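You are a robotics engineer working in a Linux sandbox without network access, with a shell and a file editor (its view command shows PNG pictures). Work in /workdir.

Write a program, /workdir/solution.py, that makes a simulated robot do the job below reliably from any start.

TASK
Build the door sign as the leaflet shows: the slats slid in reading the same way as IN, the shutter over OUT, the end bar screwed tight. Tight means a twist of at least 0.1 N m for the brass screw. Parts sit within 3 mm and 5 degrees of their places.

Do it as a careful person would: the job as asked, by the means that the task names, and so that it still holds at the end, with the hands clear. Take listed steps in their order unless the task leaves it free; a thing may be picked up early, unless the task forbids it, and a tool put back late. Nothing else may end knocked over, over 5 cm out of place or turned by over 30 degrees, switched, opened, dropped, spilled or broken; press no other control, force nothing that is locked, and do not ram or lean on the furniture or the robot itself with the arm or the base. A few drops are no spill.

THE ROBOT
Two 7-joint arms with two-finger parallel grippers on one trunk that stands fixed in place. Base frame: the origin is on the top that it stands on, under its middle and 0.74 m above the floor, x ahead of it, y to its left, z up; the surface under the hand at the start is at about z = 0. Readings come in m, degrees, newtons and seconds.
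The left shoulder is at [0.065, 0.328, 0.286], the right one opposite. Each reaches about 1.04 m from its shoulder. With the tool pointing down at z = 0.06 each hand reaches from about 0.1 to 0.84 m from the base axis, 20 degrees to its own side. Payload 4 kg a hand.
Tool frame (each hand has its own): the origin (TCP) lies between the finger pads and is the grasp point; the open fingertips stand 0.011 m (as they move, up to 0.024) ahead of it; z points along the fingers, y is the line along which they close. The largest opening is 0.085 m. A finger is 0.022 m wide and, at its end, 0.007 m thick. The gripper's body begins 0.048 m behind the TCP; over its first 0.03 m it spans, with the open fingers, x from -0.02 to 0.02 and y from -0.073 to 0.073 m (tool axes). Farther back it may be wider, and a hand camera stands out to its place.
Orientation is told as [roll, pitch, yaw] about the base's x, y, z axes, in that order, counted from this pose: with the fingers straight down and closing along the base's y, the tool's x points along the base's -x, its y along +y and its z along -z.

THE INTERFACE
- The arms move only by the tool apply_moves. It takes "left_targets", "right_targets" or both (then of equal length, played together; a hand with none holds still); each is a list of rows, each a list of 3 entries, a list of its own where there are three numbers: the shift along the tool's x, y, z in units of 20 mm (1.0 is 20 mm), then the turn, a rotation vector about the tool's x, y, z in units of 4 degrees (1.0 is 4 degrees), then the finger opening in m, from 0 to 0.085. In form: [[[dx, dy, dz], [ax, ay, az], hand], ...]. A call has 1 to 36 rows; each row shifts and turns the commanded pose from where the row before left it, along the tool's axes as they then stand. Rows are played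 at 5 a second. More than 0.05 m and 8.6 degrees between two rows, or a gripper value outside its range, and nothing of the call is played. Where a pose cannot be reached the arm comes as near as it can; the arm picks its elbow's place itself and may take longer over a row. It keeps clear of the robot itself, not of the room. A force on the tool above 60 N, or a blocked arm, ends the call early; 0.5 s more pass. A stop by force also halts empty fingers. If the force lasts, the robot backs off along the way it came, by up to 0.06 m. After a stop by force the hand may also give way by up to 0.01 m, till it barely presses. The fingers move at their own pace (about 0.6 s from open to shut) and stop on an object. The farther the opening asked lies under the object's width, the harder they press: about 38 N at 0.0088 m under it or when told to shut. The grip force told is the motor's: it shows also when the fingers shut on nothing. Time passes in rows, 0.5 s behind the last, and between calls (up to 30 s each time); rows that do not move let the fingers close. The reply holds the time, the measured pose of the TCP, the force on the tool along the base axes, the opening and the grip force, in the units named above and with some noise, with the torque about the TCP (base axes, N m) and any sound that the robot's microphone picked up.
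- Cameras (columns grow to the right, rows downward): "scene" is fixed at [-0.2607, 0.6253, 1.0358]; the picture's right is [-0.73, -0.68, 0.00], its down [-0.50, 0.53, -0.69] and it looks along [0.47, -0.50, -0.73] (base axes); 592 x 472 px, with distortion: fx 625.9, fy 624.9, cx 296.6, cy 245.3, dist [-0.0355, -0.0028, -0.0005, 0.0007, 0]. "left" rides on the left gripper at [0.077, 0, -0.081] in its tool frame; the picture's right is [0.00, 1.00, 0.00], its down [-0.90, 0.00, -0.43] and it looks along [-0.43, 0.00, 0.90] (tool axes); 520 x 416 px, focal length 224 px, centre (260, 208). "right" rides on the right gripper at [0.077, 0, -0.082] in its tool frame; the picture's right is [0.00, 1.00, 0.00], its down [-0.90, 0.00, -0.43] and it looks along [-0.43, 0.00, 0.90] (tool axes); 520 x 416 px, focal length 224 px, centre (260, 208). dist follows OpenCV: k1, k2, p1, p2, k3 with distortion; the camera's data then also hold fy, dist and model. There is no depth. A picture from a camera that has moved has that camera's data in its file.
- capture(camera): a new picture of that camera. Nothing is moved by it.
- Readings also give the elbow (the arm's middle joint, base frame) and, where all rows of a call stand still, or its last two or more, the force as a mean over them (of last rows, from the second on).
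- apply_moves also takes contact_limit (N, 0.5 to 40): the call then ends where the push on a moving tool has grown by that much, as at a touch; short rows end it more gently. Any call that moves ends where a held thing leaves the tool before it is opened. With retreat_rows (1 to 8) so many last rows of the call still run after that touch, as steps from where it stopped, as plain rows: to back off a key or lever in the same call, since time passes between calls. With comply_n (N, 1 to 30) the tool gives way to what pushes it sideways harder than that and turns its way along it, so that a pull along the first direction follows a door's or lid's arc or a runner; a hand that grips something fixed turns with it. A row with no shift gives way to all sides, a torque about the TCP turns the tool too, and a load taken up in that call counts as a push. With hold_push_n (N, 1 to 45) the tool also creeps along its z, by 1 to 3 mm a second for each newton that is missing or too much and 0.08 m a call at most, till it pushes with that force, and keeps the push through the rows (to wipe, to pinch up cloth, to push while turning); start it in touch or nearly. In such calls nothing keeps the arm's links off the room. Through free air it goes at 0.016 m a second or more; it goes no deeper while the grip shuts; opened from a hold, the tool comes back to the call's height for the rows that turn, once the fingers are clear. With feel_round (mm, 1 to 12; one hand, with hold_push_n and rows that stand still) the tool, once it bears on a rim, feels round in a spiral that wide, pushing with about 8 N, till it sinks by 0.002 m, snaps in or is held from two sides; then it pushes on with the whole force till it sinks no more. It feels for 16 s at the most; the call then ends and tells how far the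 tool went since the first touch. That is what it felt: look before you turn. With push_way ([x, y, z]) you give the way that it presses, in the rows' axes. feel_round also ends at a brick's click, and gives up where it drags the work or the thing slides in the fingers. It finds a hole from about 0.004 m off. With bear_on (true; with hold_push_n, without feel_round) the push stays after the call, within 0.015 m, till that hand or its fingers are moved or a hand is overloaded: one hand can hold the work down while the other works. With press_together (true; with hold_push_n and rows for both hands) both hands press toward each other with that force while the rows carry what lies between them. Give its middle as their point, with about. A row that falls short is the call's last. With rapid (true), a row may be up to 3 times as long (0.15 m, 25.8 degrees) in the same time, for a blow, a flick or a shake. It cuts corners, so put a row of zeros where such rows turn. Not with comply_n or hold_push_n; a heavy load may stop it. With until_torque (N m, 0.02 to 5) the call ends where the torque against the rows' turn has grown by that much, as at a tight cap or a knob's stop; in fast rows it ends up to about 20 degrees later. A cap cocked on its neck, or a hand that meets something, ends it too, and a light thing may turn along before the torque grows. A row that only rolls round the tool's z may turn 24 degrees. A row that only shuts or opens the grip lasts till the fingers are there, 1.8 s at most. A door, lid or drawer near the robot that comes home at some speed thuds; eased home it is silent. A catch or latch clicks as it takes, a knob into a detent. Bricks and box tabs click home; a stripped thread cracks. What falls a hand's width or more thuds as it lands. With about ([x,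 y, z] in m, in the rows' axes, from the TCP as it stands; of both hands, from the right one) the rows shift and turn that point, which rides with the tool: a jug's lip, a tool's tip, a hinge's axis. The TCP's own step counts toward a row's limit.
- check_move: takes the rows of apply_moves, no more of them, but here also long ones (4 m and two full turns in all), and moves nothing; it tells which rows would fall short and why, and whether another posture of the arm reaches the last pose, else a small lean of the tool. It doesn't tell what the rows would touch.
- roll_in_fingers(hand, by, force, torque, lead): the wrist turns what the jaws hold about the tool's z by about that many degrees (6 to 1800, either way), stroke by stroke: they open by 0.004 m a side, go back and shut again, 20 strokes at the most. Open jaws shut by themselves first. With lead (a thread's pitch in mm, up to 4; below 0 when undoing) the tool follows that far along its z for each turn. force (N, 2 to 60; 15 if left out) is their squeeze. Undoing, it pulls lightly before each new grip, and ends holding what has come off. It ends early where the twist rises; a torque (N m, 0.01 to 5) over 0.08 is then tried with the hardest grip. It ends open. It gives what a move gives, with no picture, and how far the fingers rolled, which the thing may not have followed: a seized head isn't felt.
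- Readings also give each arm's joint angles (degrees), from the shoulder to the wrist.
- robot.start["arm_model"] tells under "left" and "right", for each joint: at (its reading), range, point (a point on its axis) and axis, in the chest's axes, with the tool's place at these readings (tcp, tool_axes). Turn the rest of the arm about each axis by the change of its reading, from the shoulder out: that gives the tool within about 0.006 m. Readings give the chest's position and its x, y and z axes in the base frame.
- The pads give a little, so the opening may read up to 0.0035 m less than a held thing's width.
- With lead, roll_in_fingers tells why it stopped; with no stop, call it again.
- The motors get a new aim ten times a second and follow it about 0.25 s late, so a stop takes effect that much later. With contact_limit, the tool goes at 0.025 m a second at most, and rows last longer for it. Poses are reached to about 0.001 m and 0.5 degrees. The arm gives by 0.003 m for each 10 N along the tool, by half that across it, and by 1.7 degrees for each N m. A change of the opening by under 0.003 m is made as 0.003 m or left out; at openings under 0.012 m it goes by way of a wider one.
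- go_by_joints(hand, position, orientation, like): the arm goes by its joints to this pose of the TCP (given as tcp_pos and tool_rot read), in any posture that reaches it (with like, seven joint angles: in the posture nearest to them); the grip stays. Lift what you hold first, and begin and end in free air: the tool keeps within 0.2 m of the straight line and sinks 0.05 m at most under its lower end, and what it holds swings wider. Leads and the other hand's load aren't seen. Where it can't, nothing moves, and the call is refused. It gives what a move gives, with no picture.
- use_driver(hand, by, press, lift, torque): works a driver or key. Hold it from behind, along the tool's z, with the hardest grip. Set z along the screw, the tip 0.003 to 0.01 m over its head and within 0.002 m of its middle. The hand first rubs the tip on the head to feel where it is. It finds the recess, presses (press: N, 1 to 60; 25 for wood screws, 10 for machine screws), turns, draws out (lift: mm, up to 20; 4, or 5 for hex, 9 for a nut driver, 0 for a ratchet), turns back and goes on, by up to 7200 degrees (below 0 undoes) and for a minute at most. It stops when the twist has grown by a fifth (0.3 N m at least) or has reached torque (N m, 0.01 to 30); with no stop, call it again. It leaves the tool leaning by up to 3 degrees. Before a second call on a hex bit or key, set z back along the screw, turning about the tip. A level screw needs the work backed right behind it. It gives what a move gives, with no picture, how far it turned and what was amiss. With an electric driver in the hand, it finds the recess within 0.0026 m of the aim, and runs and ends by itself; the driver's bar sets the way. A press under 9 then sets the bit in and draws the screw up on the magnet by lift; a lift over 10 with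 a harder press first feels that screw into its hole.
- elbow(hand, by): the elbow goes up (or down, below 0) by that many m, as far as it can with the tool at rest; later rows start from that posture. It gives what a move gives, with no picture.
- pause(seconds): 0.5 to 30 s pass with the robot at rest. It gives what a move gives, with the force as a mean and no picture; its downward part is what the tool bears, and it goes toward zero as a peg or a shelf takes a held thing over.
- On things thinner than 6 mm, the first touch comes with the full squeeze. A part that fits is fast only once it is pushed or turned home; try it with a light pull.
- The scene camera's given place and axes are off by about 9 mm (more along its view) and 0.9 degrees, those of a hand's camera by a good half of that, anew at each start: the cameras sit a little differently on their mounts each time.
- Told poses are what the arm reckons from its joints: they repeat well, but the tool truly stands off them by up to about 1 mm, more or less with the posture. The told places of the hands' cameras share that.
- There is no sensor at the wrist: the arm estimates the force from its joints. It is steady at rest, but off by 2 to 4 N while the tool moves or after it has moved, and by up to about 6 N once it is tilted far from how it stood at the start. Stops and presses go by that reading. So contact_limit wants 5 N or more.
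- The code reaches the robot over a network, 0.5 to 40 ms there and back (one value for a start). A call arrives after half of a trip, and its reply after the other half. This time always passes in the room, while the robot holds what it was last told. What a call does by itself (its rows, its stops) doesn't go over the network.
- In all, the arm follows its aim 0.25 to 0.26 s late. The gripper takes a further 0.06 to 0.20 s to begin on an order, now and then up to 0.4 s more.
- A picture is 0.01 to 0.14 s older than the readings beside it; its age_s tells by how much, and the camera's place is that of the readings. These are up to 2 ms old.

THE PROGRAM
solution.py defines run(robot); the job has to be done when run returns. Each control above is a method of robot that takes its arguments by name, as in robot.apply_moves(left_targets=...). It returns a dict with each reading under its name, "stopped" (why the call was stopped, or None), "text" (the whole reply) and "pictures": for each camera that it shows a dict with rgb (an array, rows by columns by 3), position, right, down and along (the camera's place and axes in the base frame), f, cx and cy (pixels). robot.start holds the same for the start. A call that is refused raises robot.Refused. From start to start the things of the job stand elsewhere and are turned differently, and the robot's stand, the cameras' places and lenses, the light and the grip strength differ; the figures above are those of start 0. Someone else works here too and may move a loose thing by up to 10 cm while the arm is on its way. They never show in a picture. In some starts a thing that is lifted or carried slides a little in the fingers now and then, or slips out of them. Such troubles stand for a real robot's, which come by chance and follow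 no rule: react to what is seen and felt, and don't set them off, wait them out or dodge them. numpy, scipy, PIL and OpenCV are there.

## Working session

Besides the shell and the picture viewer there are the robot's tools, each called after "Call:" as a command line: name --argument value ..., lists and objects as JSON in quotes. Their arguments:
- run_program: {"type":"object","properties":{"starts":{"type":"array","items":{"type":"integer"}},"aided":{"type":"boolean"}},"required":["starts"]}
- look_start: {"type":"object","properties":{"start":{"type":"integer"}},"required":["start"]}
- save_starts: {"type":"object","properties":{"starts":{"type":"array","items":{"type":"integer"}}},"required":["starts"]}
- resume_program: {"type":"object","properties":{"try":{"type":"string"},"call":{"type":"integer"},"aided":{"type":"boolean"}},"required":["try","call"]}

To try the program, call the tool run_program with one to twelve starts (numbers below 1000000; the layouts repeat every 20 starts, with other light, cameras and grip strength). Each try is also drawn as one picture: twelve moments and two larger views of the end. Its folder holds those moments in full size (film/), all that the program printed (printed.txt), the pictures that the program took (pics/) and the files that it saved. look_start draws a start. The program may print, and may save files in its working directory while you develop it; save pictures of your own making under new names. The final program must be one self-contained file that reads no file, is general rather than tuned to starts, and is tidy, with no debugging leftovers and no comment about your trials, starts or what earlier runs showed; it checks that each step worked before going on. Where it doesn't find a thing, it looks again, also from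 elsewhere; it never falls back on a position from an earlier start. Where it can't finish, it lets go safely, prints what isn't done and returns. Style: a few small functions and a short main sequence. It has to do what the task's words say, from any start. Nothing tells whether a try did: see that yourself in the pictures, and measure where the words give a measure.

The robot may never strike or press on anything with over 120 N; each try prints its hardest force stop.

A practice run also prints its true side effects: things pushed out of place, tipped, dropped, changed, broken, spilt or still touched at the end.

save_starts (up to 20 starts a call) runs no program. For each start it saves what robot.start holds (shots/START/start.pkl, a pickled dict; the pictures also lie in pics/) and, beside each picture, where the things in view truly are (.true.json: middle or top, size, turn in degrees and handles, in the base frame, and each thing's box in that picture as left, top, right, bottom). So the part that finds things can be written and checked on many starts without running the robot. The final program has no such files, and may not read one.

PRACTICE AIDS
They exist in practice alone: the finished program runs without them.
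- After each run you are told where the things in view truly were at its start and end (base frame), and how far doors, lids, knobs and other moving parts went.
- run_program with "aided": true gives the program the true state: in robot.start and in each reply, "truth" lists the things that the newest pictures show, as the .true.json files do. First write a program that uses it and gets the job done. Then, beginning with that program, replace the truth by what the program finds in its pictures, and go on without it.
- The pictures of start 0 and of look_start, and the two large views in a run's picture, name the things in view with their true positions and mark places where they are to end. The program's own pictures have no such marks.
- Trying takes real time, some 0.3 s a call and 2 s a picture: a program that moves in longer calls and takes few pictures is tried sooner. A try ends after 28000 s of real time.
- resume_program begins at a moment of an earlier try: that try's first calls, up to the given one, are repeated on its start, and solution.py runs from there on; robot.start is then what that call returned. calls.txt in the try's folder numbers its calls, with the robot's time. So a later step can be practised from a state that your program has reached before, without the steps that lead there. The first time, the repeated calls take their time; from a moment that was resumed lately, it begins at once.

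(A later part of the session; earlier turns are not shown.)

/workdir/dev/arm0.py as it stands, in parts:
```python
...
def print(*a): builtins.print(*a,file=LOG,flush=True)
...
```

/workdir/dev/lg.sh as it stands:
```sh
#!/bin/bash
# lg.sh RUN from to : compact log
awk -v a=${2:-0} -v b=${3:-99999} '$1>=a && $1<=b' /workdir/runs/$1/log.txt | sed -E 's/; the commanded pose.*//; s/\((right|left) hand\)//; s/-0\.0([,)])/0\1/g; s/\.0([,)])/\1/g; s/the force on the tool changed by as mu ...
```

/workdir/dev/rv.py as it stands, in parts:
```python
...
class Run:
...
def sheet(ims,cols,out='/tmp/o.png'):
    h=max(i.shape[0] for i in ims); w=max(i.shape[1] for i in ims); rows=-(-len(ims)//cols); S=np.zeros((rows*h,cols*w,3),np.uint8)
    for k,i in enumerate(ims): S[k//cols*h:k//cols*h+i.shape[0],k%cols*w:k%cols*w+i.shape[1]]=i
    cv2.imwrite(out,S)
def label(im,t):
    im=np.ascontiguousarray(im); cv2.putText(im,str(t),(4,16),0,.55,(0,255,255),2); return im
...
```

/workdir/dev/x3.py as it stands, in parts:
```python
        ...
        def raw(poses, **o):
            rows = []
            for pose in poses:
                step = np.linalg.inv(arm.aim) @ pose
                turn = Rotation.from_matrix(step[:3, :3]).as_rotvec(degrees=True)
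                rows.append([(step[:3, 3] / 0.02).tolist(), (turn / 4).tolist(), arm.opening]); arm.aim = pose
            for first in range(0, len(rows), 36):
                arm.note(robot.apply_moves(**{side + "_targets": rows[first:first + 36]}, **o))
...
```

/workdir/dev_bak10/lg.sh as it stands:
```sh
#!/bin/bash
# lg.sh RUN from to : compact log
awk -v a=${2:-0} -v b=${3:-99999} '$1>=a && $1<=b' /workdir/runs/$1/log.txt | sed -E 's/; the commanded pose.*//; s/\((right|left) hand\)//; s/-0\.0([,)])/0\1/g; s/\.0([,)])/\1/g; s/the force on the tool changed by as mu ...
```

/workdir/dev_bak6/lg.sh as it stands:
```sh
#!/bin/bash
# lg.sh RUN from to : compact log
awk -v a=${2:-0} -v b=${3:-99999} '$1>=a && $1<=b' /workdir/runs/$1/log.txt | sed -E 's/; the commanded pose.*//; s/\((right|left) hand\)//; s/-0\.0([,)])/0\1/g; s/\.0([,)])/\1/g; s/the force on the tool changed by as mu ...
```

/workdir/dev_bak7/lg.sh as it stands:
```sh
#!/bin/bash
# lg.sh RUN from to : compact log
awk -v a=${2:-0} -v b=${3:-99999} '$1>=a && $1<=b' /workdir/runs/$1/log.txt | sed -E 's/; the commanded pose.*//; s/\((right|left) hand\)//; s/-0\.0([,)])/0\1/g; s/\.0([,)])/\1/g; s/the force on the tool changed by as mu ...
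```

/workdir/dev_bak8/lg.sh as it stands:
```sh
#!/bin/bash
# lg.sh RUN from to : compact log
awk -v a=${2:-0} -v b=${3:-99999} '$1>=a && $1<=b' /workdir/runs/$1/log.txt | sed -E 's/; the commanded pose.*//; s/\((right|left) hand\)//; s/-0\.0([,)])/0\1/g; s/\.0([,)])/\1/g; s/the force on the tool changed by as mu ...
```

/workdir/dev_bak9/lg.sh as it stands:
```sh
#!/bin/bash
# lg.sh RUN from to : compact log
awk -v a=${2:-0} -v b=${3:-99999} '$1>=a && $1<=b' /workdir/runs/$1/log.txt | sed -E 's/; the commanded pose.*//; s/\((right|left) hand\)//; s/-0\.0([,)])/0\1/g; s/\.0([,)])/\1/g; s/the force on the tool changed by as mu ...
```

Call:
run_program --starts '[122,127,120,136,137,123,124,125,128,131,132,133]' --aided true

```text
start 122: the program ran to its end; ended at 1324 s after 773 calls; force stops 0; side effects: none; picture: runs/065_start122/film.png
truly, at the start (base frame, m): door sign board middle [0.196, 0.098, 0.012], turned 43.0 degrees; name slat middle [0.377, -0.029, 0.006], turned -132.0 degrees; hours slat middle [0.328, 0.067, 0.006], turned -146.0 degrees; shutter middle [0.08, -0.117, 0.011], turned -76.0 degrees; end bar middle [0.204, -0.158, 0.008], turned -121.0 degrees; brass screw middle [0.008, -0.08, 0.004], turned 68.0 degrees; leaflet middle [0.425, -0.185, 0.133], turned -135.0 degrees; letter c middle [0.525, 0.183, 0.008], turned -149.0 degrees; letter e middle [0.575, 0.245, 0.008], turned -129.0 degrees; cross screwdriver middle [0.351, 0.273, 0.015], turned 121.0 degrees; letter i middle [0.637, 0.296, 0.008], turned -155.0 degrees; letter a middle [0.688, 0.358, 0.008], turned -125.0 degrees; name board middle [0.621, 0.482, 0.013], turned -135.0 degrees; insulating tape middle [0.757, 0.106, 0.01], turned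 45.0 degrees; letter m middle [0.75, 0.409, 0.008], turned -140.0 degrees; screw holder middle [0.129, -0.179, 0.009], turned -135.0 degrees
truly, at the end (base frame, m): door sign board middle [0.134, 0.132, 0.012], turned -3.0 degrees; name slat middle [0.116, 0.168, 0.022], turned -3.0 degrees; hours slat middle [0.115, 0.133, 0.021], turned -3.0 degrees; shutter middle [0.072, 0.098, 0.027], turned 177.0 degrees; end bar middle [0.204, 0.128, 0.018], turned 177.0 degrees; brass screw middle [0.204, 0.128, 0.017], turned -46.0 degrees; mug middle [0.17, -0.467, 0.048], turned 85.0 degrees; screw holder middle [0.129, -0.179, 0.009], turned -135.0 degrees; cross screwdriver middle [0.362, 0.307, 0.013], turned 169.0 degrees
Stopped: the screwdriver is not to be found. Not done: tighten the screw, make sure that the shutter still covers OUT, put the screwdriver back

start 127: the program crashed; ended at 460 s after 288 calls; force stops 0; side effects: none; picture: runs/065_start127/film.png
truly, at the start (base frame, m): door sign board middle [0.194, 0.005, 0.012], turned -113.0 degrees; name slat middle [0.408, 0.035, 0.006], turned -92.0 degrees; hours slat middle [0.355, -0.053, 0.006], turned -90.0 degrees; shutter middle [0.463, -0.299, 0.011], turned -94.0 degrees; end bar middle [0.159, -0.2, 0.008], turned 15.0 degrees; brass screw middle [0.329, -0.178, 0.004], turned 157.0 degrees; leaflet middle [0.582, -0.03, 0.133], turned -90.0 degrees; screw holder middle [0.368, -0.235, 0.009], turned -90.0 degrees; letter c middle [0.391, 0.301, 0.008], turned -104.0 degrees; mug middle [0.6, -0.41, 0.048], turned 130.0 degrees; cross screwdriver middle [0.231, 0.215, 0.015], turned 158.0 degrees; letter e middle [0.383, 0.38, 0.008], turned -84.0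 degrees; insulating tape middle [0.61, 0.41, 0.01], turned 90.0 degrees; letter i middle [0.391, 0.46, 0.008], turned -110.0 degrees
truly, at the end (base frame, m): door sign board middle [0.198, 0.032, 0.012], turned -69.0 degrees; name slat middle [0.224, 0.064, 0.022], turned -69.0 degrees; hours slat middle [0.19, 0.051, 0.022], turned -69.0 degrees; shutter middle [0.142, 0.075, 0.027], turned 111.0 degrees; end bar middle [0.223, -0.034, 0.018], turned 111.0 degrees; brass screw middle [0.27, -0.286, 0.004], turned -73.0 degrees; screw holder middle [0.368, -0.235, 0.009], turned -90.0 degrees; mug middle [0.6, -0.41, 0.048], turned 130.0 degrees; leaflet middle [0.582, -0.03, 0.133], turned -90.0 degrees
(thing, self.board.pose @ np.array(ways))
                       ~~~~~~~~~^^^^^^^^^^^^^^^^^^^^^^^^^^^^^^^^^^^^^^^^^
  File "solution.py", line 991, in take
    self.lay(arm, spot)
    ~~~~~~~~^^^^^^^^^^^
  File "solution.py", line 1446, in g
    try: r = f(*a, **k)
             ~^^^^^^^^^
  File "solution.py", line 935, in lay
    if self.carry(arm, goal):
       ~~~~~~~~~~^^^^^^^^^^^
  File "solution.py", line 1446, in g
    try: r = f(*a, **k)
             ~^^^^^^^^^
  File "solution.py", line 911, in carry
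    return not self.dropped(arm) and np.linalg.norm((arm.pose - over)[:2]) < 0.1 and np.linalg.norm((arm.pose - over)[:2, 3]) < 0.03
               ~~~~~~~~~~~~^^^^^
  File "solution.py", line 920, in dropped
    self.find(thing)
    ~~~~~~~~~^^^^^^^
  File "solution.py", line 1446, in g
    try: r = f(*a, **k)
             ~^^^^^^^^^
  File "solution.py", line 844, in find
    if self.locate(views, thing, spot, 0.25, 0.22, thing is not self.board):
       ~~~~~~~~~~~^^^^^^^^^^^^^^^^^^^^^^^^^^^^^^^^^^^^^^^^^^^^^^^^^^^^^^^^^
  File "solution.py", line 1446, in g
    try: r = f(*a, **k)
             ~^^^^^^^^^
  File "solution.py", line 765, in locate
    pose, share = fit(views, thing, guess, level > 0)
                  ~~~^^^^^^^^^^^^^^^^^^^^^^^^^^^^^^^^
  File "solution.py", line 581, in fit
    pose, share = refine(views, thing, pose, raised)
                  ~~~~~~^^^^^^^^^^^^^^^^^^^^^^^^^^^^
  File "solution.py", line 1495, in refine
    r = _refine(*a, **k); _SH.append(r[1]); return r
  File "solution.py", line 560, in refine
    found = [edges(view, thing, guesses[i] if guesses and span == 10 else pose, span) for i, view in enumerate(views)]
             ~~~~~^^^^^^^^^^^^^^^^^^^^^^^^^^^^^^^^^^^^^^^^^^^^^^^^^^^^^^^^^^^^^^^^^^^
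  File "solution.py", line 536, in edges
    points, normals = outline(view, thing.solids, pose)
                      ~~~~~~~^^^^^^^^^^^^^^^^^^^^^^^^^^
  File "solution.py", line 530, in outline
    free = sample(cover, (view.project(moved(pose, points)) + 2.5 * normals)[None])[0] < 0.5
                                       ~~~~~^^^^^^^^^^^^^^
  File "solution.py", line 42, in moved
    return np.asarray(points) @ pose[..., :3, :3].swapaxes(-1, -2) + (pose[:, None, :3, 3] if pose.ndim > 2 else pose[:3, 3])
           ~~~~~~~~~~~~~~~~~~~^~~~~~~~~~~~~~~~~~~~~~~~~~~~~~~~~~~~
ValueError: matmul: Input operand 1 has a mismatch in its core dimension 0, with gufunc signature (n?,k),(k,m?)->(n?,m?) (size 3 is different from 0)

start 120: the program ran to its end; ended at 869 s after 472 calls; force stops 0; side effects: none; picture: runs/065_start120/film.png
truly, at the start (base frame, m): door sign board middle [0.21, 0.083, 0.012], turned -88.0 degrees; name slat middle [0.468, 0.16, 0.006], turned -90.0 degrees; hours slat middle [0.373, 0.062, 0.006], turned 118.0 degrees; shutter middle [0.34, -0.152, 0.011], turned 117.0 degrees; end bar middle [0.478, -0.025, 0.008], turned 7.0 degrees; brass screw middle [0.382, 0.208, 0.004], turned 147.0 degrees; screw holder middle [0.418, -0.135, 0.009], turned -90.0 degrees; leaflet middle [0.632, 0.07, 0.133], turned -90.0 degrees; letter c middle [0.441, 0.401, 0.008], turned -104.0 degrees; mug middle [0.65, -0.31, 0.048], turned 130.0 degrees; letter e middle [0.433, 0.48, 0.008], turned -84.0 degrees; cross screwdriver middle [0.218, 0.29, 0.015], turned -156.0 degrees; insulating tape middle [0.66, 0.51, 0.01], turned 90.0 degrees; letter i middle [0.441, 0.56, 0.008], turned -110.0 degrees
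truly, at the end (base frame, m): door sign board middle [0.217, 0.09, 0.012], turned -97.0 degrees; name slat middle [0.255, 0.105, 0.022], turned -97.0 degrees; hours slat middle [0.219, 0.109, 0.022], turned -97.0 degrees; shutter middle [0.188, 0.154, 0.027], turned 83.0 degrees; end bar middle [0.209, 0.02, 0.018], turned 83.0 degrees; brass screw middle [0.209, 0.02, 0.017], turned -75.0 degrees; cross screwdriver middle [0.219, 0.29, 0.015], turned -156.0 degrees; name board middle [0.298, 0.68, 0.013], turned -90.0 degrees; letter e middle [0.433, 0.48, 0.008], turned -84.0 degrees; letter i middle [0.441, 0.56, 0.008], turned -110.0 degrees; letter a middle [0.433, 0.64, 0.008], turned -80.0 degrees; letter c middle [0.441, 0.401, 0.008], turned -104.0 degrees

start 136: the program ran to its end; ended at 904 s after 522 calls; force stops 0; side effects: none; picture: runs/065_start136/film.png
truly, at the start (base frame, m): door sign board middle [0.262, 0.093, 0.012], turned 89.0 degrees; name slat middle [0.434, -0.073, 0.006], turned -45.0 degrees; hours slat middle [0.39, 0.181, 0.006], turned -76.0 degrees; shutter middle [0.31, -0.319, 0.011], turned -63.0 degrees; end bar middle [0.291, -0.16, 0.008], turned 134.0 degrees; brass screw middle [0.267, -0.048, 0.004], turned -94.0 degrees; cross screwdriver middle [0.264, 0.299, 0.015], turned -179.0 degrees; screw holder middle [0.418, -0.185, 0.009], turned -90.0 degrees; letter c middle [0.441, 0.351, 0.008], turned -104.0 degrees; leaflet middle [0.631, 0.031, 0.133], turned -89.0 degrees; letter e middle [0.433, 0.43, 0.008], turned -84.0 degrees; letter i middle [0.441, 0.51, 0.008], turned -110.0 degrees; mug middle [0.65, -0.36, 0.048], turned 130.0 degrees
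truly, at the end (base frame, m): door sign board middle [0.207, 0.078, 0.012], turned 30.0 degrees; name slat middle [0.171, 0.099, 0.022], turned 31.0 degrees; hours slat middle [0.191, 0.068, 0.022], turned 31.0 degrees; shutter middle [0.173, 0.016, 0.027], turned -149.0 degrees; end bar middle [0.267, 0.114, 0.018], turned -149.0 degrees; brass screw middle [0.267, 0.114, 0.017], turned 54.0 degrees; name board middle [0.298, 0.63, 0.013], turned -90.0 degrees; cross screwdriver middle [0.265, 0.299, 0.015], turned -179.0 degrees; letter e middle [0.433, 0.43, 0.008], turned -84.0 degrees; letter a middle [0.433, 0.59, 0.008], turned -80.0 degrees; letter i middle [0.441, 0.51, 0.008], turned -110.0 degrees

start 137: the program ran to its end; ended at 1056 s after 585 calls; force stops 0; side effects: none; picture: runs/065_start137/film.png
truly, at the start (base frame, m): door sign board middle [0.213, 0.015, 0.012], turned 95.0 degrees; name slat middle [0.412, 0.131, 0.006], turned -94.0 degrees; hours slat middle [0.336, 0.038, 0.006], turned -92.0 degrees; shutter middle [0.485, -0.266, 0.011], turned -92.0 degrees; end bar middle [0.422, -0.041, 0.008], turned -178.0 degrees; brass screw middle [0.19, -0.214, 0.004], turned -155.0 degrees; leaflet middle [0.565, 0.086, 0.133], turned -86.0 degrees; cross screwdriver middle [0.278, 0.261, 0.015], turned 177.0 degrees; letter c middle [0.391, 0.351, 0.008], turned -104.0 degrees; screw holder middle [0.368, -0.185, 0.009], turned -90.0 degrees; letter e middle [0.383, 0.43, 0.008], turned -84.0 degrees; mug middle [0.6, -0.36, 0.048], turned 130.0 degrees; insulating tape middle [0.61, 0.46, 0.01], turned 90.0 degrees; letter i middle [0.391, 0.51, 0.008], turned -110.0 degrees
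truly, at the end (base frame, m): door sign board middle [0.174, 0.023, 0.012], turned 39.0 degrees; name slat middle [0.136, 0.038, 0.022], turned 39.0 degrees; hours slat middle [0.159, 0.01, 0.022], turned 39.0 degrees; shutter middle [0.15, -0.043, 0.027], turned -141.0 degrees; end bar middle [0.229, 0.067, 0.018], turned -141.0 degrees; brass screw middle [0.229, 0.067, 0.017], turned 51.0 degrees; name board middle [0.248, 0.63, 0.013], turned -90.0 degrees; letter e middle [0.383, 0.43, 0.008], turned -84.0 degrees; cross screwdriver middle [0.278, 0.261, 0.015], turned 178.0 degrees; letter c middle [0.391, 0.351, 0.008], turned -104.0 degrees

start 123: the program ran to its end; ended at 375 s after 258 calls; force stops 0; side effects: none; picture: runs/065_start123/film.png
truly, at the start (base frame, m): door sign board middle [0.171, 0.112, 0.012], turned -99.0 degrees; name slat middle [0.422, 0.196, 0.006], turned -89.0 degrees; hours slat middle [0.323, 0.124, 0.006], turned -89.0 degrees; shutter middle [0.401, -0.046, 0.011], turned 158.0 degrees; end bar middle [0.282, -0.24, 0.008], turned -100.0 degrees; brass screw middle [0.324, -0.079, 0.004], turned -169.0 degrees; leaflet middle [0.57, 0.134, 0.133], turned -92.0 degrees; screw holder middle [0.368, -0.135, 0.009], turned -90.0 degrees; letter c middle [0.391, 0.401, 0.008], turned -104.0 degrees; mug middle [0.6, -0.31, 0.048], turned 130.0 degrees; letter e middle [0.383, 0.48, 0.008], turned -84.0 degrees; cross screwdriver middle [0.227, 0.342, 0.015], turned 176.0 degrees; insulating tape middle [0.61, 0.51, 0.01], turned 90.0 degrees; letter i middle [0.391, 0.56, 0.008], turned -110.0 degrees
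truly, at the end (base frame, m): door sign board middle [0.174, 0.135, 0.012], turned -98.0 degrees; name slat middle [0.212, 0.15, 0.022], turned -98.0 degrees; hours slat middle [0.177, 0.155, 0.022], turned -98.0 degrees; shutter middle [0.119, 0.009, 0.021], turned 80.0 degrees; end bar middle [0.282, -0.24, 0.008], turned -100.0 degrees; brass screw middle [0.324, -0.08, 0.004], turned -108.0 degrees; cross screwdriver middle [0.227, 0.342, 0.015], turned 176.0 degrees; name board middle [0.248, 0.68, 0.013], turned -90.0 degrees; letter e middle [0.383, 0.48, 0.008], turned -84.0 degrees; letter i middle [0.391, 0.56, 0.008], turned -110.0 degrees; letter c middle [0.391, 0.401, 0.008], turned -104.0 degrees; letter a middle [0.383, 0.64, 0.008], turned -80.0 degrees
Stopped: the shutter could not be brought to the board. Not done: slide the shutter over OUT, set the end bar, put in the screw, run the screw down, tighten the screw, make sure that the shutter still covers OUT, put the screwdriver back

start 124: the program crashed; ended at 194 s after 106 calls; force stops 0; side effects: none; picture: runs/065_start124/film.png
truly, at the start (base frame, m): door sign board middle [0.248, 0.118, 0.012], turned -105.0 degrees; name slat middle [0.471, 0.143, 0.006], turned -94.0 degrees; hours slat middle [0.38, 0.18, 0.006], turned -87.0 degrees; shutter middle [0.264, -0.073, 0.011], turned 113.0 degrees; end bar middle [0.365, -0.112, 0.008], turned -177.0 degrees; brass screw middle [0.352, -0.223, 0.004], turned 44.0 degrees; letter c middle [0.441, 0.401, 0.008], turned -104.0 degrees; screw holder middle [0.418, -0.135, 0.009], turned -90.0 degrees; letter e middle [0.433, 0.48, 0.008], turned -84.0 degrees; leaflet middle [0.626, 0.01, 0.133],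 turned -91.0 degrees; cross screwdriver middle [0.234, 0.342, 0.015], turned -144.0 degrees; letter i middle [0.441, 0.56, 0.008], turned -110.0 degrees; insulating tape middle [0.66, 0.51, 0.01], turned 90.0 degrees
truly, at the end (base frame, m): door sign board middle [0.248, 0.118, 0.012], turned -105.0 degrees; name slat middle [0.471, 0.143, 0.006], turned -94.0 degrees; hours slat middle [0.38, 0.18, 0.006], turned -87.0 degrees; shutter middle [0.264, -0.073, 0.011], turned 113.0 degrees; end bar middle [0.365, -0.112, 0.008], turned -177.0 degrees; brass screw middle [0.352, -0.223, 0.004], turned 44.0 degrees; leaflet middle [0.626, 0.01, 0.133], turned -91.0 degrees; cross screwdriver middle [0.234, 0.342, 0.015], turned -144.0 degrees; screw holder middle [0.418, -0.135, 0.009], turned -90.0 degrees; letter c middle [0.441, 0.401, 0.008], turned -104.0 degrees; name board middle [0.298, 0.68, 0.013], turned -90.0 degrees; letter e middle [0.433, 0.48, 0.008], turned -84.0 degrees; letter a middle [0.433, 0.64, 0.008], turned -80.0 degrees
Traceback (most recent call last):
  File "solution.py", line 1546, in run
    try: _run(_Robot(robot))
         ~~~~^^^^^^^^^^^^^^^
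  File "solution.py", line 1411, in run
    steps[0][1]()
    ~~~~~~~~~~~^^
  File "solution.py", line 1446, in g
    try: r = f(*a, **k)
             ~^^^^^^^^^
  File "solution.py", line 809, in survey
    self.find(thing)
    ~~~~~~~~~^^^^^^^
  File "solution.py", line 1446, in g
    try: r = f(*a, **k)
             ~^^^^^^^^^
  File "solution.py", line 844, in find
    if self.locate(views, thing, spot, 0.25, 0.22, thing is not self.board):
       ~~~~~~~~~~~^^^^^^^^^^^^^^^^^^^^^^^^^^^^^^^^^^^^^^^^^^^^^^^^^^^^^^^^^
  File "solution.py", line 1446, in g
    try: r = f(*a, **k)
             ~^^^^^^^^^
  File "solution.py", line 765, in locate
    pose, share = fit(views, thing, guess, level > 0)
                  ~~~^^^^^^^^^^^^^^^^^^^^^^^^^^^^^^^^
  File "solution.py", line 581, in fit
    pose, share = refine(views, thing, pose, raised)
                  ~~~~~~^^^^^^^^^^^^^^^^^^^^^^^^^^^^
  File "solution.py", line 1495, in refine
    r = _refine(*a, **k); _SH.append(r[1]); return r
  File "solution.py", line 560, in refine
    found = [edges(view, thing, guesses[i] if guesses and span == 10 else pose, span) for i, view in enumerate(views)]
             ~~~~~^^^^^^^^^^^^^^^^^^^^^^^^^^^^^^^^^^^^^^^^^^^^^^^^^^^^^^^^^^^^^^^^^^^
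  File "solution.py", line 536, in edges
    points, normals = outline(view, thing.solids, pose)
                      ~~~~~~~^^^^^^^^^^^^^^^^^^^^^^^^^^
  File "solution.py", line 530, in outline
    free = sample(cover, (view.project(moved(pose, points)) + 2.5 * normals)[None])[0] < 0.5
                                       ~~~~~^^^^^^^^^^^^^^
  File "solution.py", line 42, in moved
    return np.asarray(points) @ pose[..., :3, :3].swapaxes(-1, -2) + (pose[:, None, :3, 3] if pose.ndim > 2 else pose[:3, 3])
           ~~~~~~~~~~~~~~~~~~~^~~~~~~~~~~~~~~~~~~~~~~~~~~~~~~~~~~~
ValueError: matmul: Input operand 1 has a mismatch in its core dimension 0, with gufunc signature (n?,k),(k,m?)->(n?,m?) (size 3 is different from 0)

start 125: the program ran to its end; ended at 170 s after 94 calls; force stops 0; side effects: none; picture: runs/065_start125/film.png
truly, at the start (base frame, m): door sign board middle [0.158, -0.128, 0.012], turned -79.0 degrees; name slat middle [0.373, 0.074, 0.006], turned -101.0 degrees; hours slat middle [0.189, 0.079, 0.006], turned -46.0 degrees; shutter middle [0.356, -0.141, 0.011], turned -113.0 degrees; end bar middle [0.428, -0.329, 0.008], turned 137.0 degrees; brass screw middle [0.222, -0.299, 0.004], turned 21.0 degrees; leaflet middle [0.568, 0.035, 0.133], turned -93.0 degrees; light switch rocker middle [0.686, -0.4, 0.553], turned to 7.0 degrees (shut -7.0, open 7.0); mug middle [0.6, -0.41, 0.048], turned 130.0 degrees; screw holder middle [0.368, -0.235, 0.009], turned -90.0 degrees
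truly, at the end (base frame, m): door sign board middle [0.158, -0.128, 0.012], turned -79.0 degrees; name slat middle [0.373, 0.074, 0.006], turned -101.0 degrees; hours slat middle [0.189, 0.079, 0.006], turned -46.0 degrees; shutter middle [0.356, -0.141, 0.011], turned -113.0 degrees; end bar middle [0.428, -0.329, 0.008], turned 137.0 degrees; brass screw middle [0.222, -0.299, 0.004], turned 21.0 degrees; name board middle [0.248, 0.58, 0.013], turned -90.0 degrees; letter a middle [0.383, 0.54, 0.008], turned -80.0 degrees; letter i middle [0.391, 0.46, 0.008], turned -110.0 degrees; letter e middle [0.383, 0.38, 0.008], turned -84.0 degrees; cross screwdriver middle [0.221, 0.203, 0.015], turned 174.0 degrees; letter m middle [0.391, 0.62, 0.008], turned -95.0 degrees; letter s middle [0.383, 0.7, 0.008], turned -75.0 degrees; letter c middle [0.391, 0.301, 0.008], turned -104.0 degrees
truly, parts that move: light switch rocker turns from -7 (shut) to 7 (open) degrees: 7 at the start, 7 to 7 on the way, 7 at the end
Stopped: the board is not to be found. Not done: find the parts, make room at the board's mouth, slide in the name slat, slide in the hours slat, slide the shutter over OUT, set the end bar, put in the screw, run the screw down, tighten the screw, make sure that the shutter still covers OUT, put the screwdriver back

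start 128: the program ran to its end; ended at 1048 s after 645 calls; force stops 0; side effects: none; picture: runs/065_start128/film.png
truly, at the start (base frame, m): door sign board middle [0.237, 0.114, 0.012], turned -44.0 degrees; name slat middle [0.489, 0.055, 0.006], turned 87.0 degrees; hours slat middle [0.431, 0.213, 0.006], turned -93.0 degrees; shutter middle [0.178, -0.135, 0.011], turned 107.0 degrees; end bar middle [0.327, -0.24, 0.008], turned -143.0 degrees; brass screw middle [0.404, -0.043, 0.004], turned -77.0 degrees; screw holder middle [0.418, -0.135, 0.009], turned -90.0 degrees; leaflet middle [0.635, 0.096, 0.133], turned -90.0 degrees; letter c middle [0.441, 0.401, 0.008], turned -104.0 degrees; cross screwdriver middle [0.268, 0.346, 0.015], turned -145.0 degrees; letter e middle [0.433, 0.48, 0.008], turned -84.0 degrees; mug middle [0.65, -0.31, 0.048], turned 130.0 degrees; letter i middle [0.441, 0.56, 0.008], turned -110.0 degrees; insulating tape middle [0.66, 0.51, 0.01], turned 90.0 degrees
truly, at the end (base frame, m): door sign board middle [0.241, 0.126, 0.012], turned -52.0 degrees; name slat middle [0.257, 0.164, 0.022], turned -52.0 degrees; hours slat middle [0.228, 0.142, 0.022], turned -52.0 degrees; shutter middle [0.175, 0.152, 0.027], turned 128.0 degrees; end bar middle [0.283, 0.071, 0.018], turned -53.0 degrees; brass screw middle [0.283, 0.071, 0.017], turned -145.0 degrees; cross screwdriver middle [0.268, 0.346, 0.015], turned -145.0 degrees; name board middle [0.298, 0.68, 0.013], turned -90.0 degrees; letter e middle [0.433, 0.48, 0.008], turned -84.0 degrees; letter c middle [0.441, 0.401, 0.008], turned -104.0 degrees

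start 131: the program ran to its end; ended at 988 s after 528 calls; force stops 0; side effects: none; picture: runs/065_start131/film.png
truly, at the start (base frame, m): door sign board middle [0.243, 0.131, 0.012], turned -104.0 degrees; name slat middle [0.462, 0.13, 0.006], turned -86.0 degrees; hours slat middle [0.373, 0.165, 0.006], turned -99.0 degrees; shutter middle [0.307, -0.108, 0.011], turned -82.0 degrees; end bar middle [0.336, -0.227, 0.008], turned 145.0 degrees; brass screw middle [0.543, -0.194, 0.004], turned 66.0 degrees; cross screwdriver middle [0.381, 0.303, 0.015], turned 178.0 degrees; letter c middle [0.441, 0.401, 0.008], turned -104.0 degrees; letter e middle [0.433, 0.48, 0.008], turned -84.0 degrees; leaflet middle [0.623, 0.075, 0.133], turned -92.0 degrees; screw holder middle [0.418, -0.135, 0.009], turned -90.0 degrees; letter i middle [0.441, 0.56, 0.008], turned -110.0 degrees; insulating tape middle [0.66, 0.51, 0.01], turned 90.0 degrees; letter a middle [0.433, 0.64, 0.008], turned -80.0 degrees
truly, at the end (base frame, m): door sign board middle [0.261, 0.132, 0.012], turned -117.0 degrees; name slat middle [0.302, 0.134, 0.022], turned -117.0 degrees; hours slat middle [0.269, 0.148, 0.022], turned -117.0 degrees; shutter middle [0.256, 0.203, 0.027], turned -117.0 degrees; end bar middle [0.229, 0.07, 0.018], turned -117.0 degrees; brass screw middle [0.229, 0.07, 0.017], turned 136.0 degrees; name board middle [0.298, 0.68, 0.013], turned -90.0 degrees; letter e middle [0.433, 0.48, 0.008], turned -84.0 degrees; letter i middle [0.441, 0.56, 0.008], turned -110.0 degrees; cross screwdriver middle [0.382, 0.303, 0.015], turned 178.0 degrees; letter c middle [0.441, 0.401, 0.008], turned -104.0 degrees

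start 132: the program ran to its end; ended at 1044 s after 615 calls; force stops 0; side effects: none; picture: runs/065_start132/film.png
truly, at the start (base frame, m): door sign board middle [0.255, 0.072, 0.012], turned -72.0 degrees; name slat middle [0.454, 0.183, 0.006], turned 94.0 degrees; hours slat middle [0.395, 0.161, 0.006], turned -91.0 degrees; shutter middle [0.281, -0.16, 0.011], turned 117.0 degrees; end bar middle [0.429, 0.007, 0.008], turned 80.0 degrees; brass screw middle [0.367, -0.085, 0.004], turned 143.0 degrees; screw holder middle [0.418, -0.135, 0.009], turned -90.0 degrees; leaflet middle [0.628, 0.07, 0.133], turned -90.0 degrees; letter c middle [0.441, 0.401, 0.008], turned -104.0 degrees; letter e middle [0.433, 0.48, 0.008], turned -84.0 degrees; cross screwdriver middle [0.241, 0.289, 0.015], turned -156.0 degrees; letter i middle [0.441, 0.56, 0.008], turned -110.0 degrees; mug middle [0.65, -0.31, 0.048], turned 130.0 degrees; insulating tape middle [0.66, 0.51, 0.01], turned 90.0 degrees; letter a middle [0.433, 0.64, 0.008], turned -80.0 degrees
truly, at the end (base frame, m): door sign board middle [0.262, 0.08, 0.012], turned -79.0 degrees; name slat middle [0.293, 0.107, 0.022], turned -79.0 degrees; hours slat middle [0.258, 0.098, 0.022], turned -79.0 degrees; shutter middle [0.215, 0.132, 0.027], turned 101.0 degrees; end bar middle [0.275, 0.011, 0.018], turned 101.0 degrees; brass screw middle [0.276, 0.011, 0.017], turned -145.0 degrees; cross screwdriver middle [0.242, 0.289, 0.015], turned -156.0 degrees; name board middle [0.298, 0.68, 0.013], turned -90.0 degrees

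start 133: the program crashed; ended at 490 s after 325 calls; force stops 0; side effects: none; picture: runs/065_start133/film.png
truly, at the start (base frame, m): door sign board middle [0.28, 0.14, 0.012], turned -88.0 degrees; name slat middle [0.485, 0.167, 0.006], turned 100.0 degrees; hours slat middle [0.41, 0.181, 0.006], turned -95.0 degrees; shutter middle [0.262, -0.028, 0.011], turned 26.0 degrees; end bar middle [0.427, 0.033, 0.008], turned -78.0 degrees; brass screw middle [0.416, -0.038, 0.004], turned 159.0 degrees; letter c middle [0.441, 0.401, 0.008], turned -104.0 degrees; letter e middle [0.433, 0.48, 0.008], turned -84.0 degrees; screw holder middle [0.418, -0.135, 0.009], turned -90.0 degrees; letter i middle [0.441, 0.56, 0.008], turned -110.0 degrees; cross screwdriver middle [0.312, 0.301, 0.015], turned 177.0 degrees; leaflet middle [0.632, 0.07, 0.133], turned -90.0 degrees; insulating tape middle [0.66, 0.51, 0.01], turned 90.0 degrees; letter a middle [0.433, 0.64, 0.008], turned -80.0 degrees; steel parts dish middle [0.64, 0.68, 0.021], turned 90.0 degrees; letter m middle [0.441, 0.72, 0.008], turned -95.0 degrees
truly, at the end (base frame, m): door sign board middle [0.199, 0.162, 0.012], turned -104.0 degrees; name slat middle [0.238, 0.173, 0.022], turned -104.0 degrees; hours slat middle [0.204, 0.182, 0.022], turned -104.0 degrees; shutter middle [0.178, 0.229, 0.027], turned 76.0 degrees; end bar middle [0.182, 0.094, 0.018], turned -104.0 degrees; brass screw middle [0.273, 0.002, 0.004], turned -95.0 degrees; screw holder middle [0.418, -0.135, 0.009], turned -90.0 degrees; cross screwdriver middle [0.312, 0.301, 0.015], turned 177.0 degrees; leaflet middle [0.632, 0.07, 0.133], turned -90.0 degrees
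ution.py", line 1032, in fetch
    arm, place = self.bring(thing, ways, hole_level)
                 ~~~~~~~~~~^^^^^^^^^^^^^^^^^^^^^^^^^
  File "solution.py", line 1446, in g
    try: r = f(*a, **k)
             ~^^^^^^^^^
  File "solution.py", line 1015, in bring
    if arm.load and self.carry(arm, self.hover(goal, thing)):
                    ~~~~~~~~~~^^^^^^^^^^^^^^^^^^^^^^^^^^^^^^
  File "solution.py", line 1446, in g
    try: r = f(*a, **k)
             ~^^^^^^^^^
  File "solution.py", line 911, in carry
    return not self.dropped(arm) and np.linalg.norm((arm.pose - over)[:2]) < 0.1 and np.linalg.norm((arm.pose - over)[:2, 3]) < 0.03
               ~~~~~~~~~~~~^^^^^
  File "solution.py", line 920, in dropped
    self.find(thing)
    ~~~~~~~~~^^^^^^^
  File "solution.py", line 1446, in g
    try: r = f(*a, **k)
             ~^^^^^^^^^
  File "solution.py", line 844, in find
    if self.locate(views, thing, spot, 0.25, 0.22, thing is not self.board):
       ~~~~~~~~~~~^^^^^^^^^^^^^^^^^^^^^^^^^^^^^^^^^^^^^^^^^^^^^^^^^^^^^^^^^
  File "solution.py", line 1446, in g
    try: r = f(*a, **k)
             ~^^^^^^^^^
  File "solution.py", line 765, in locate
    pose, share = fit(views, thing, guess, level > 0)
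                  ~~~^^^^^^^^^^^^^^^^^^^^^^^^^^^^^^^^
  File "solution.py", line 581, in fit
    pose, share = refine(views, thing, pose, raised)
                  ~~~~~~^^^^^^^^^^^^^^^^^^^^^^^^^^^^
  File "solution.py", line 1495, in refine
    r = _refine(*a, **k); _SH.append(r[1]); return r
  File "solution.py", line 560, in refine
    found = [edges(view, thing, guesses[i] if guesses and span == 10 else pose, span) for i, view in enumerate(views)]
             ~~~~~^^^^^^^^^^^^^^^^^^^^^^^^^^^^^^^^^^^^^^^^^^^^^^^^^^^^^^^^^^^^^^^^^^^
  File "solution.py", line 536, in edges
    points, normals = outline(view, thing.solids, pose)
                      ~~~~~~~^^^^^^^^^^^^^^^^^^^^^^^^^^
  File "solution.py", line 530, in outline
    free = sample(cover, (view.project(moved(pose, points)) + 2.5 * normals)[None])[0] < 0.5
                                       ~~~~~^^^^^^^^^^^^^^
  File "solution.py", line 42, in moved
    return np.asarray(points) @ pose[..., :3, :3].swapaxes(-1, -2) + (pose[:, None, :3, 3] if pose.ndim > 2 else pose[:3, 3])
           ~~~~~~~~~~~~~~~~~~~^~~~~~~~~~~~~~~~~~~~~~~~~~~~~~~~~~~~
ValueError: matmul: Input operand 1 has a mismatch in its core dimension 0, with gufunc signature (n?,k),(k,m?)->(n?,m?) (size 3 is different from 0)
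```

```bash
cd /workdir; for r in 124 125; do echo == $r; W=200 dev/lg.sh 065_start$r | grep -v -E "File|~~|route" | head -40; done; grep -h -E "NEAR|WALL" runs/065*/log.txt | wc -l; grep -E "NEAR|WALL" runs/065*/log.txt | sed -E 's/ +/ /g; s/runs\/065_start//; s/\/log.txt//' | head -50
```

```text
== 124
0 0 survey 
1 9 untangle L -> None left
2 17 untangle R -> None right
18 31 locate [6] board [0.3, 0.0] 0.85 0.15 OK (251.9,117.9,0,-105.7) true(1,-3.8,12,0.7) tilt0
27 51 calibrate L
46 78 posture left [6, 36, -67, 131, 50, 45, 65]
48 84 untangle L -> None left
50 86 locate [v34] board [0.252, 0.118] 0.15 0.05 OK (247.1,120.4,0,-104.6) true(2.1,1.5,12,-0.4) tilt0
50 86 locate [v37] board [0.247, 0.12] 0.15 0.05 OK (252.4,120.6,0,-105.3) true(3.7,-3.6,12,0.3) tilt0
50 86 locate [v41] board [0.252, 0.121] 0.15 0.05 OK (244.8,120.5,0,-104.7) true(1.6,3.7,12,-0.3) tilt0
50 86 locate [v46] board [0.245, 0.121] 0.15 0.05 OK (249.2,123.6,0,-104.8) true(5.7,0.2,12,-0.2) tilt0
50 86 locate [v50] board [0.249, 0.124] 0.15 0.05 OK (244.2,121.5,0,-104.8) true(2.4,4.6,12,-0.2) tilt0
50 86 calibrate -> [5] [-3.879, 0.835, -4.664, -5.856, -3.838, -4.185](248,119,0,-104.9) true(0.9,0.3,12,-0.1) tilt0
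50 86 calibrate R
67 121 elbow right [53, 37, -15, 94, 12, 50, 96] 
77 135 elbow right [86, 38, 24, 96, -19, 50, -103] 
83 141 locate [v64] board [0.248, 0.119] 0.15 0.05 OK (250.2,109.8,0,-106.1) true(-7.3,-4.4,12,1.1) tilt0
83 141 locate [v69] board [0.25, 0.11] 0.15 0.05 OK (250.8,125.7,0,-106.3) true(8.2,-0.6,12,1.3) tilt0
83 141 locate [v73] board [0.251, 0.126] 0.15 0.05 OK (251.6,109.3,0,-106) true(-7.4,-5.8,12,1) tilt0
83 141 locate [v79] board [0.252, 0.109] 0.15 0.05 OK (246.8,121.7,0,-105.7) true(3.3,2.1,12,0.7) tilt0
83 141 locate [v83] board [0.247, 0.122] 0.15 0.05 OK (248.2,109.4,0,-105.8) true(-8.2,-2.5,12,0.8) tilt0
83 141 calibrate -> [5] [-3.264, -0.061, -7.773, -11.132, -1.375, 14.769](248,117.9,0,-105.1) true(-0.1,0,12,0.1) tilt0
83 141 locate [16] name slat [0.248, 0.118] 0.55 0.1 OK (471,143,0,-93.8) true(0,0,6,-0.2) tilt0
83 141 locate [16] hours slat [0.248, 0.118] 0.55 0.1 OK (379.8,181.2,0,-86.8) true(1.2,0.1,6,-0.2) tilt0
83 141 locate [16] shutter [0.248, 0.118] 0.55 0.1 OK (264.2,-73.2,0,112.8) true(0.2,0.1,11,0.2) tilt0
83 141 locate [16] end bar [0.248, 0.118] 0.55 0.1 OK (363.9,-112.9,0,92.8) true(0.9,-1.1,8,-179.8) tilt0
83 141 locate [16] screw [0.248, 0.118] 0.55 0.1 NO 
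83 141 find screw
94 176 follow [v86,v90,v94] OK s0.92 (247.8,117.8,0,-105) true(-0.3,0.2,12,0) tilt0
94 176 locate [v86,v90,v94] screw [0.248, 0.118] 0.25 0.22 True NO 
106 194 follow [v98,v102,v106] OK s0.92 (247.8,118,0,-105.1) true(-0.1,0.2,12,0.1) tilt0
106 194 Traceback (most recent call last):
== 125
0 0 survey 
1 8 untangle L -> None left
2 15 untangle R -> None right
18 30 locate [6] board [0.3, 0.0] 0.85 0.15 NO 
33 53 locate [9] board [0.3, 0.0] 0.85 0.15 NO 
53 86 locate [12] board [0.3, 0.0] 0.85 0.15 NO 
72 118 locate [15] board [0.3, 0.0] 0.85 0.15 NO 
90 152 locate [18] board [0.3, 0.0] 0.85 0.15 NO 
94 170 END 
37
122: 24 44 NEAR leaflet -4 point 5 (60.0,-505.0,220.0,-180.0)
122: 58 102 NEAR leaflet -2 point 5 (158.5,-185.3,220.0,-34.2)
122: 108 205 NEAR leaflet -2 point 5 (60.0,-505.0,220.0,-180.0)
122: 137 248 NEAR leaflet -1 point 5 (171.7,-195.2,220.0,-39.6)
122: 286 458 NEAR leaflet -1 point 5 (60.0,-505.0,220.0,-180.0)
122: 405 619 NEAR leaflet -3 point 5 (160.3,-186.6,220.0,-35.0)
122: 469 715 WALL right 83 [20, 68, -67, 96, 34, 28, 47]
122: 589 1076 NEAR leaflet -1 point 5 (60.0,-505.0,220.0,-180.0)
122: 694 1219 NEAR leaflet 11 point 4 (581.3,29.2,200.0,30.0)
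128: 319 492 NEAR leaflet 10 point 0 (503.3,-181.7,52.3,50.0)
128: 321 495 NEAR leaflet 9 point 0 (503.3,-181.7,47.8,50.0)
128: 322 496 NEAR leaflet 5 point 0 (503.3,-181.7,26.1,50.0)
128: 323 498 NEAR leaflet 5 point 0 (503.3,-181.7,26.1,50.0)
128: 324 499 NEAR leaflet 8 point 0 (503.3,-181.7,96.1,50.0)
131: 193 314 NEAR leaflet 15 point 4 (548.7,-204.0,111.3,129.2)
131: 206 332 NEAR mug 14 point 0 (546.1,-252.7,48.9,-0.0)
131: 207 333 NEAR mug -8 point 0 (546.1,-252.7,27.2,-0.0)
131: 208 335 NEAR mug -8 point 0 (546.1,-252.7,27.2,0.0)
131: 209 336 NEAR mug 10 point 0 (546.1,-252.7,97.2,0.0)
131: 372 763 NEAR leaflet 9 point 6 (514.4,388.9,23.4,90.0 p55)
131: 373 765 NEAR leaflet 9 point 6 (514.4,388.9,23.4,90.0 p55)
131: 375 767 NEAR leaflet 12 point 6 (514.4,388.9,51.3,90.0 p55)
131: 376 769 NEAR leaflet 7 point 4 (229.6,-18.1,206.6,48.6 p-32)
131: 461 883 NEAR leaflet 8 point 6 (514.6,387.6,24.2,90.1 p55)
131: 463 886 NEAR leaflet 8 point 6 (514.6,387.6,24.2,90.1 p55)
137: 213 363 NEAR mug 14 point 1 (484.6,-266.1,28.0,-92.2)
137: 214 365 NEAR mug 14 point 1 (484.6,-266.1,28.0,-92.2)
137: 441 860 NEAR leaflet -1 point 8 (307.7,-276.2,51.4,-149.7 p55)
137: 443 862 NEAR leaflet -12 point 8 (307.7,-276.0,23.4,-149.5 p55)
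137: 444 864 NEAR leaflet -12 point 8 (307.7,-276.0,23.4,-149.5 p55)
137: 446 865 NEAR leaflet -9 point 8 (307.7,-276.0,51.0,-149.5 p55)
137: 447 867 NEAR leaflet 4 point 8 (280.6,142.9,205.7,-39.2 p-32)
137: 519 959 NEAR leaflet 4 point 8 (308.4,-276.2,69.1,-149.7 p55)
137: 526 971 NEAR leaflet -4 point 8 (308.4,-276.2,45.7,-149.7 p55)
137: 528 974 NEAR leaflet -13 point 8 (308.4,-276.2,24.0,-149.7 p55)
137: 530 977 NEAR leaflet -13 point 8 (308.4,-276.2,24.0,-149.7 p55)
137: 532 979 NEAR leaflet -6 point 8 (308.4,-276.2,94.0,-149.7 p55)
```

```bash
cd /workdir; python3 - <<'E'
import sys; sys.path.insert(0,'/workdir/dev')
from rv import *
R=Run('065_start125'); print([ (v['n'],v['side']) for v in R.V])
ims=[label(R[v['n']].raw[...,::-1].copy(),'%d %s'%(v['n'],v['side'])) for v in R.V[:9]]
sheet(ims,3)
for v in R.V[:9]: print(R[v['n']].usual*100)
E
```

```text
[(4, 'left'), (7, 'left'), (10, 'left'), (12, 'right'), (15, 'right'), (18, 'right'), (27, 'left'), (30, 'left'), (33, 'left'), (47, 'right'), (50, 'right'), (53, 'right'), (66, 'left'), (69, 'left'), (72, 'left'), (84, 'right'), (87, 'right'), (90, 'right')]
[-23.1   1.7 463.9]
[-23.3   1.6 478.3]
[-24.    1.7 474.9]
[-28.3   3.  484.5]
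[-28.    3.1 481. ]
[-27.9   3.1 480.6]
[-23.7   1.6 476.8]
[-23.7   1.7 483.3]
[-24.4   1.7 479.6]
```

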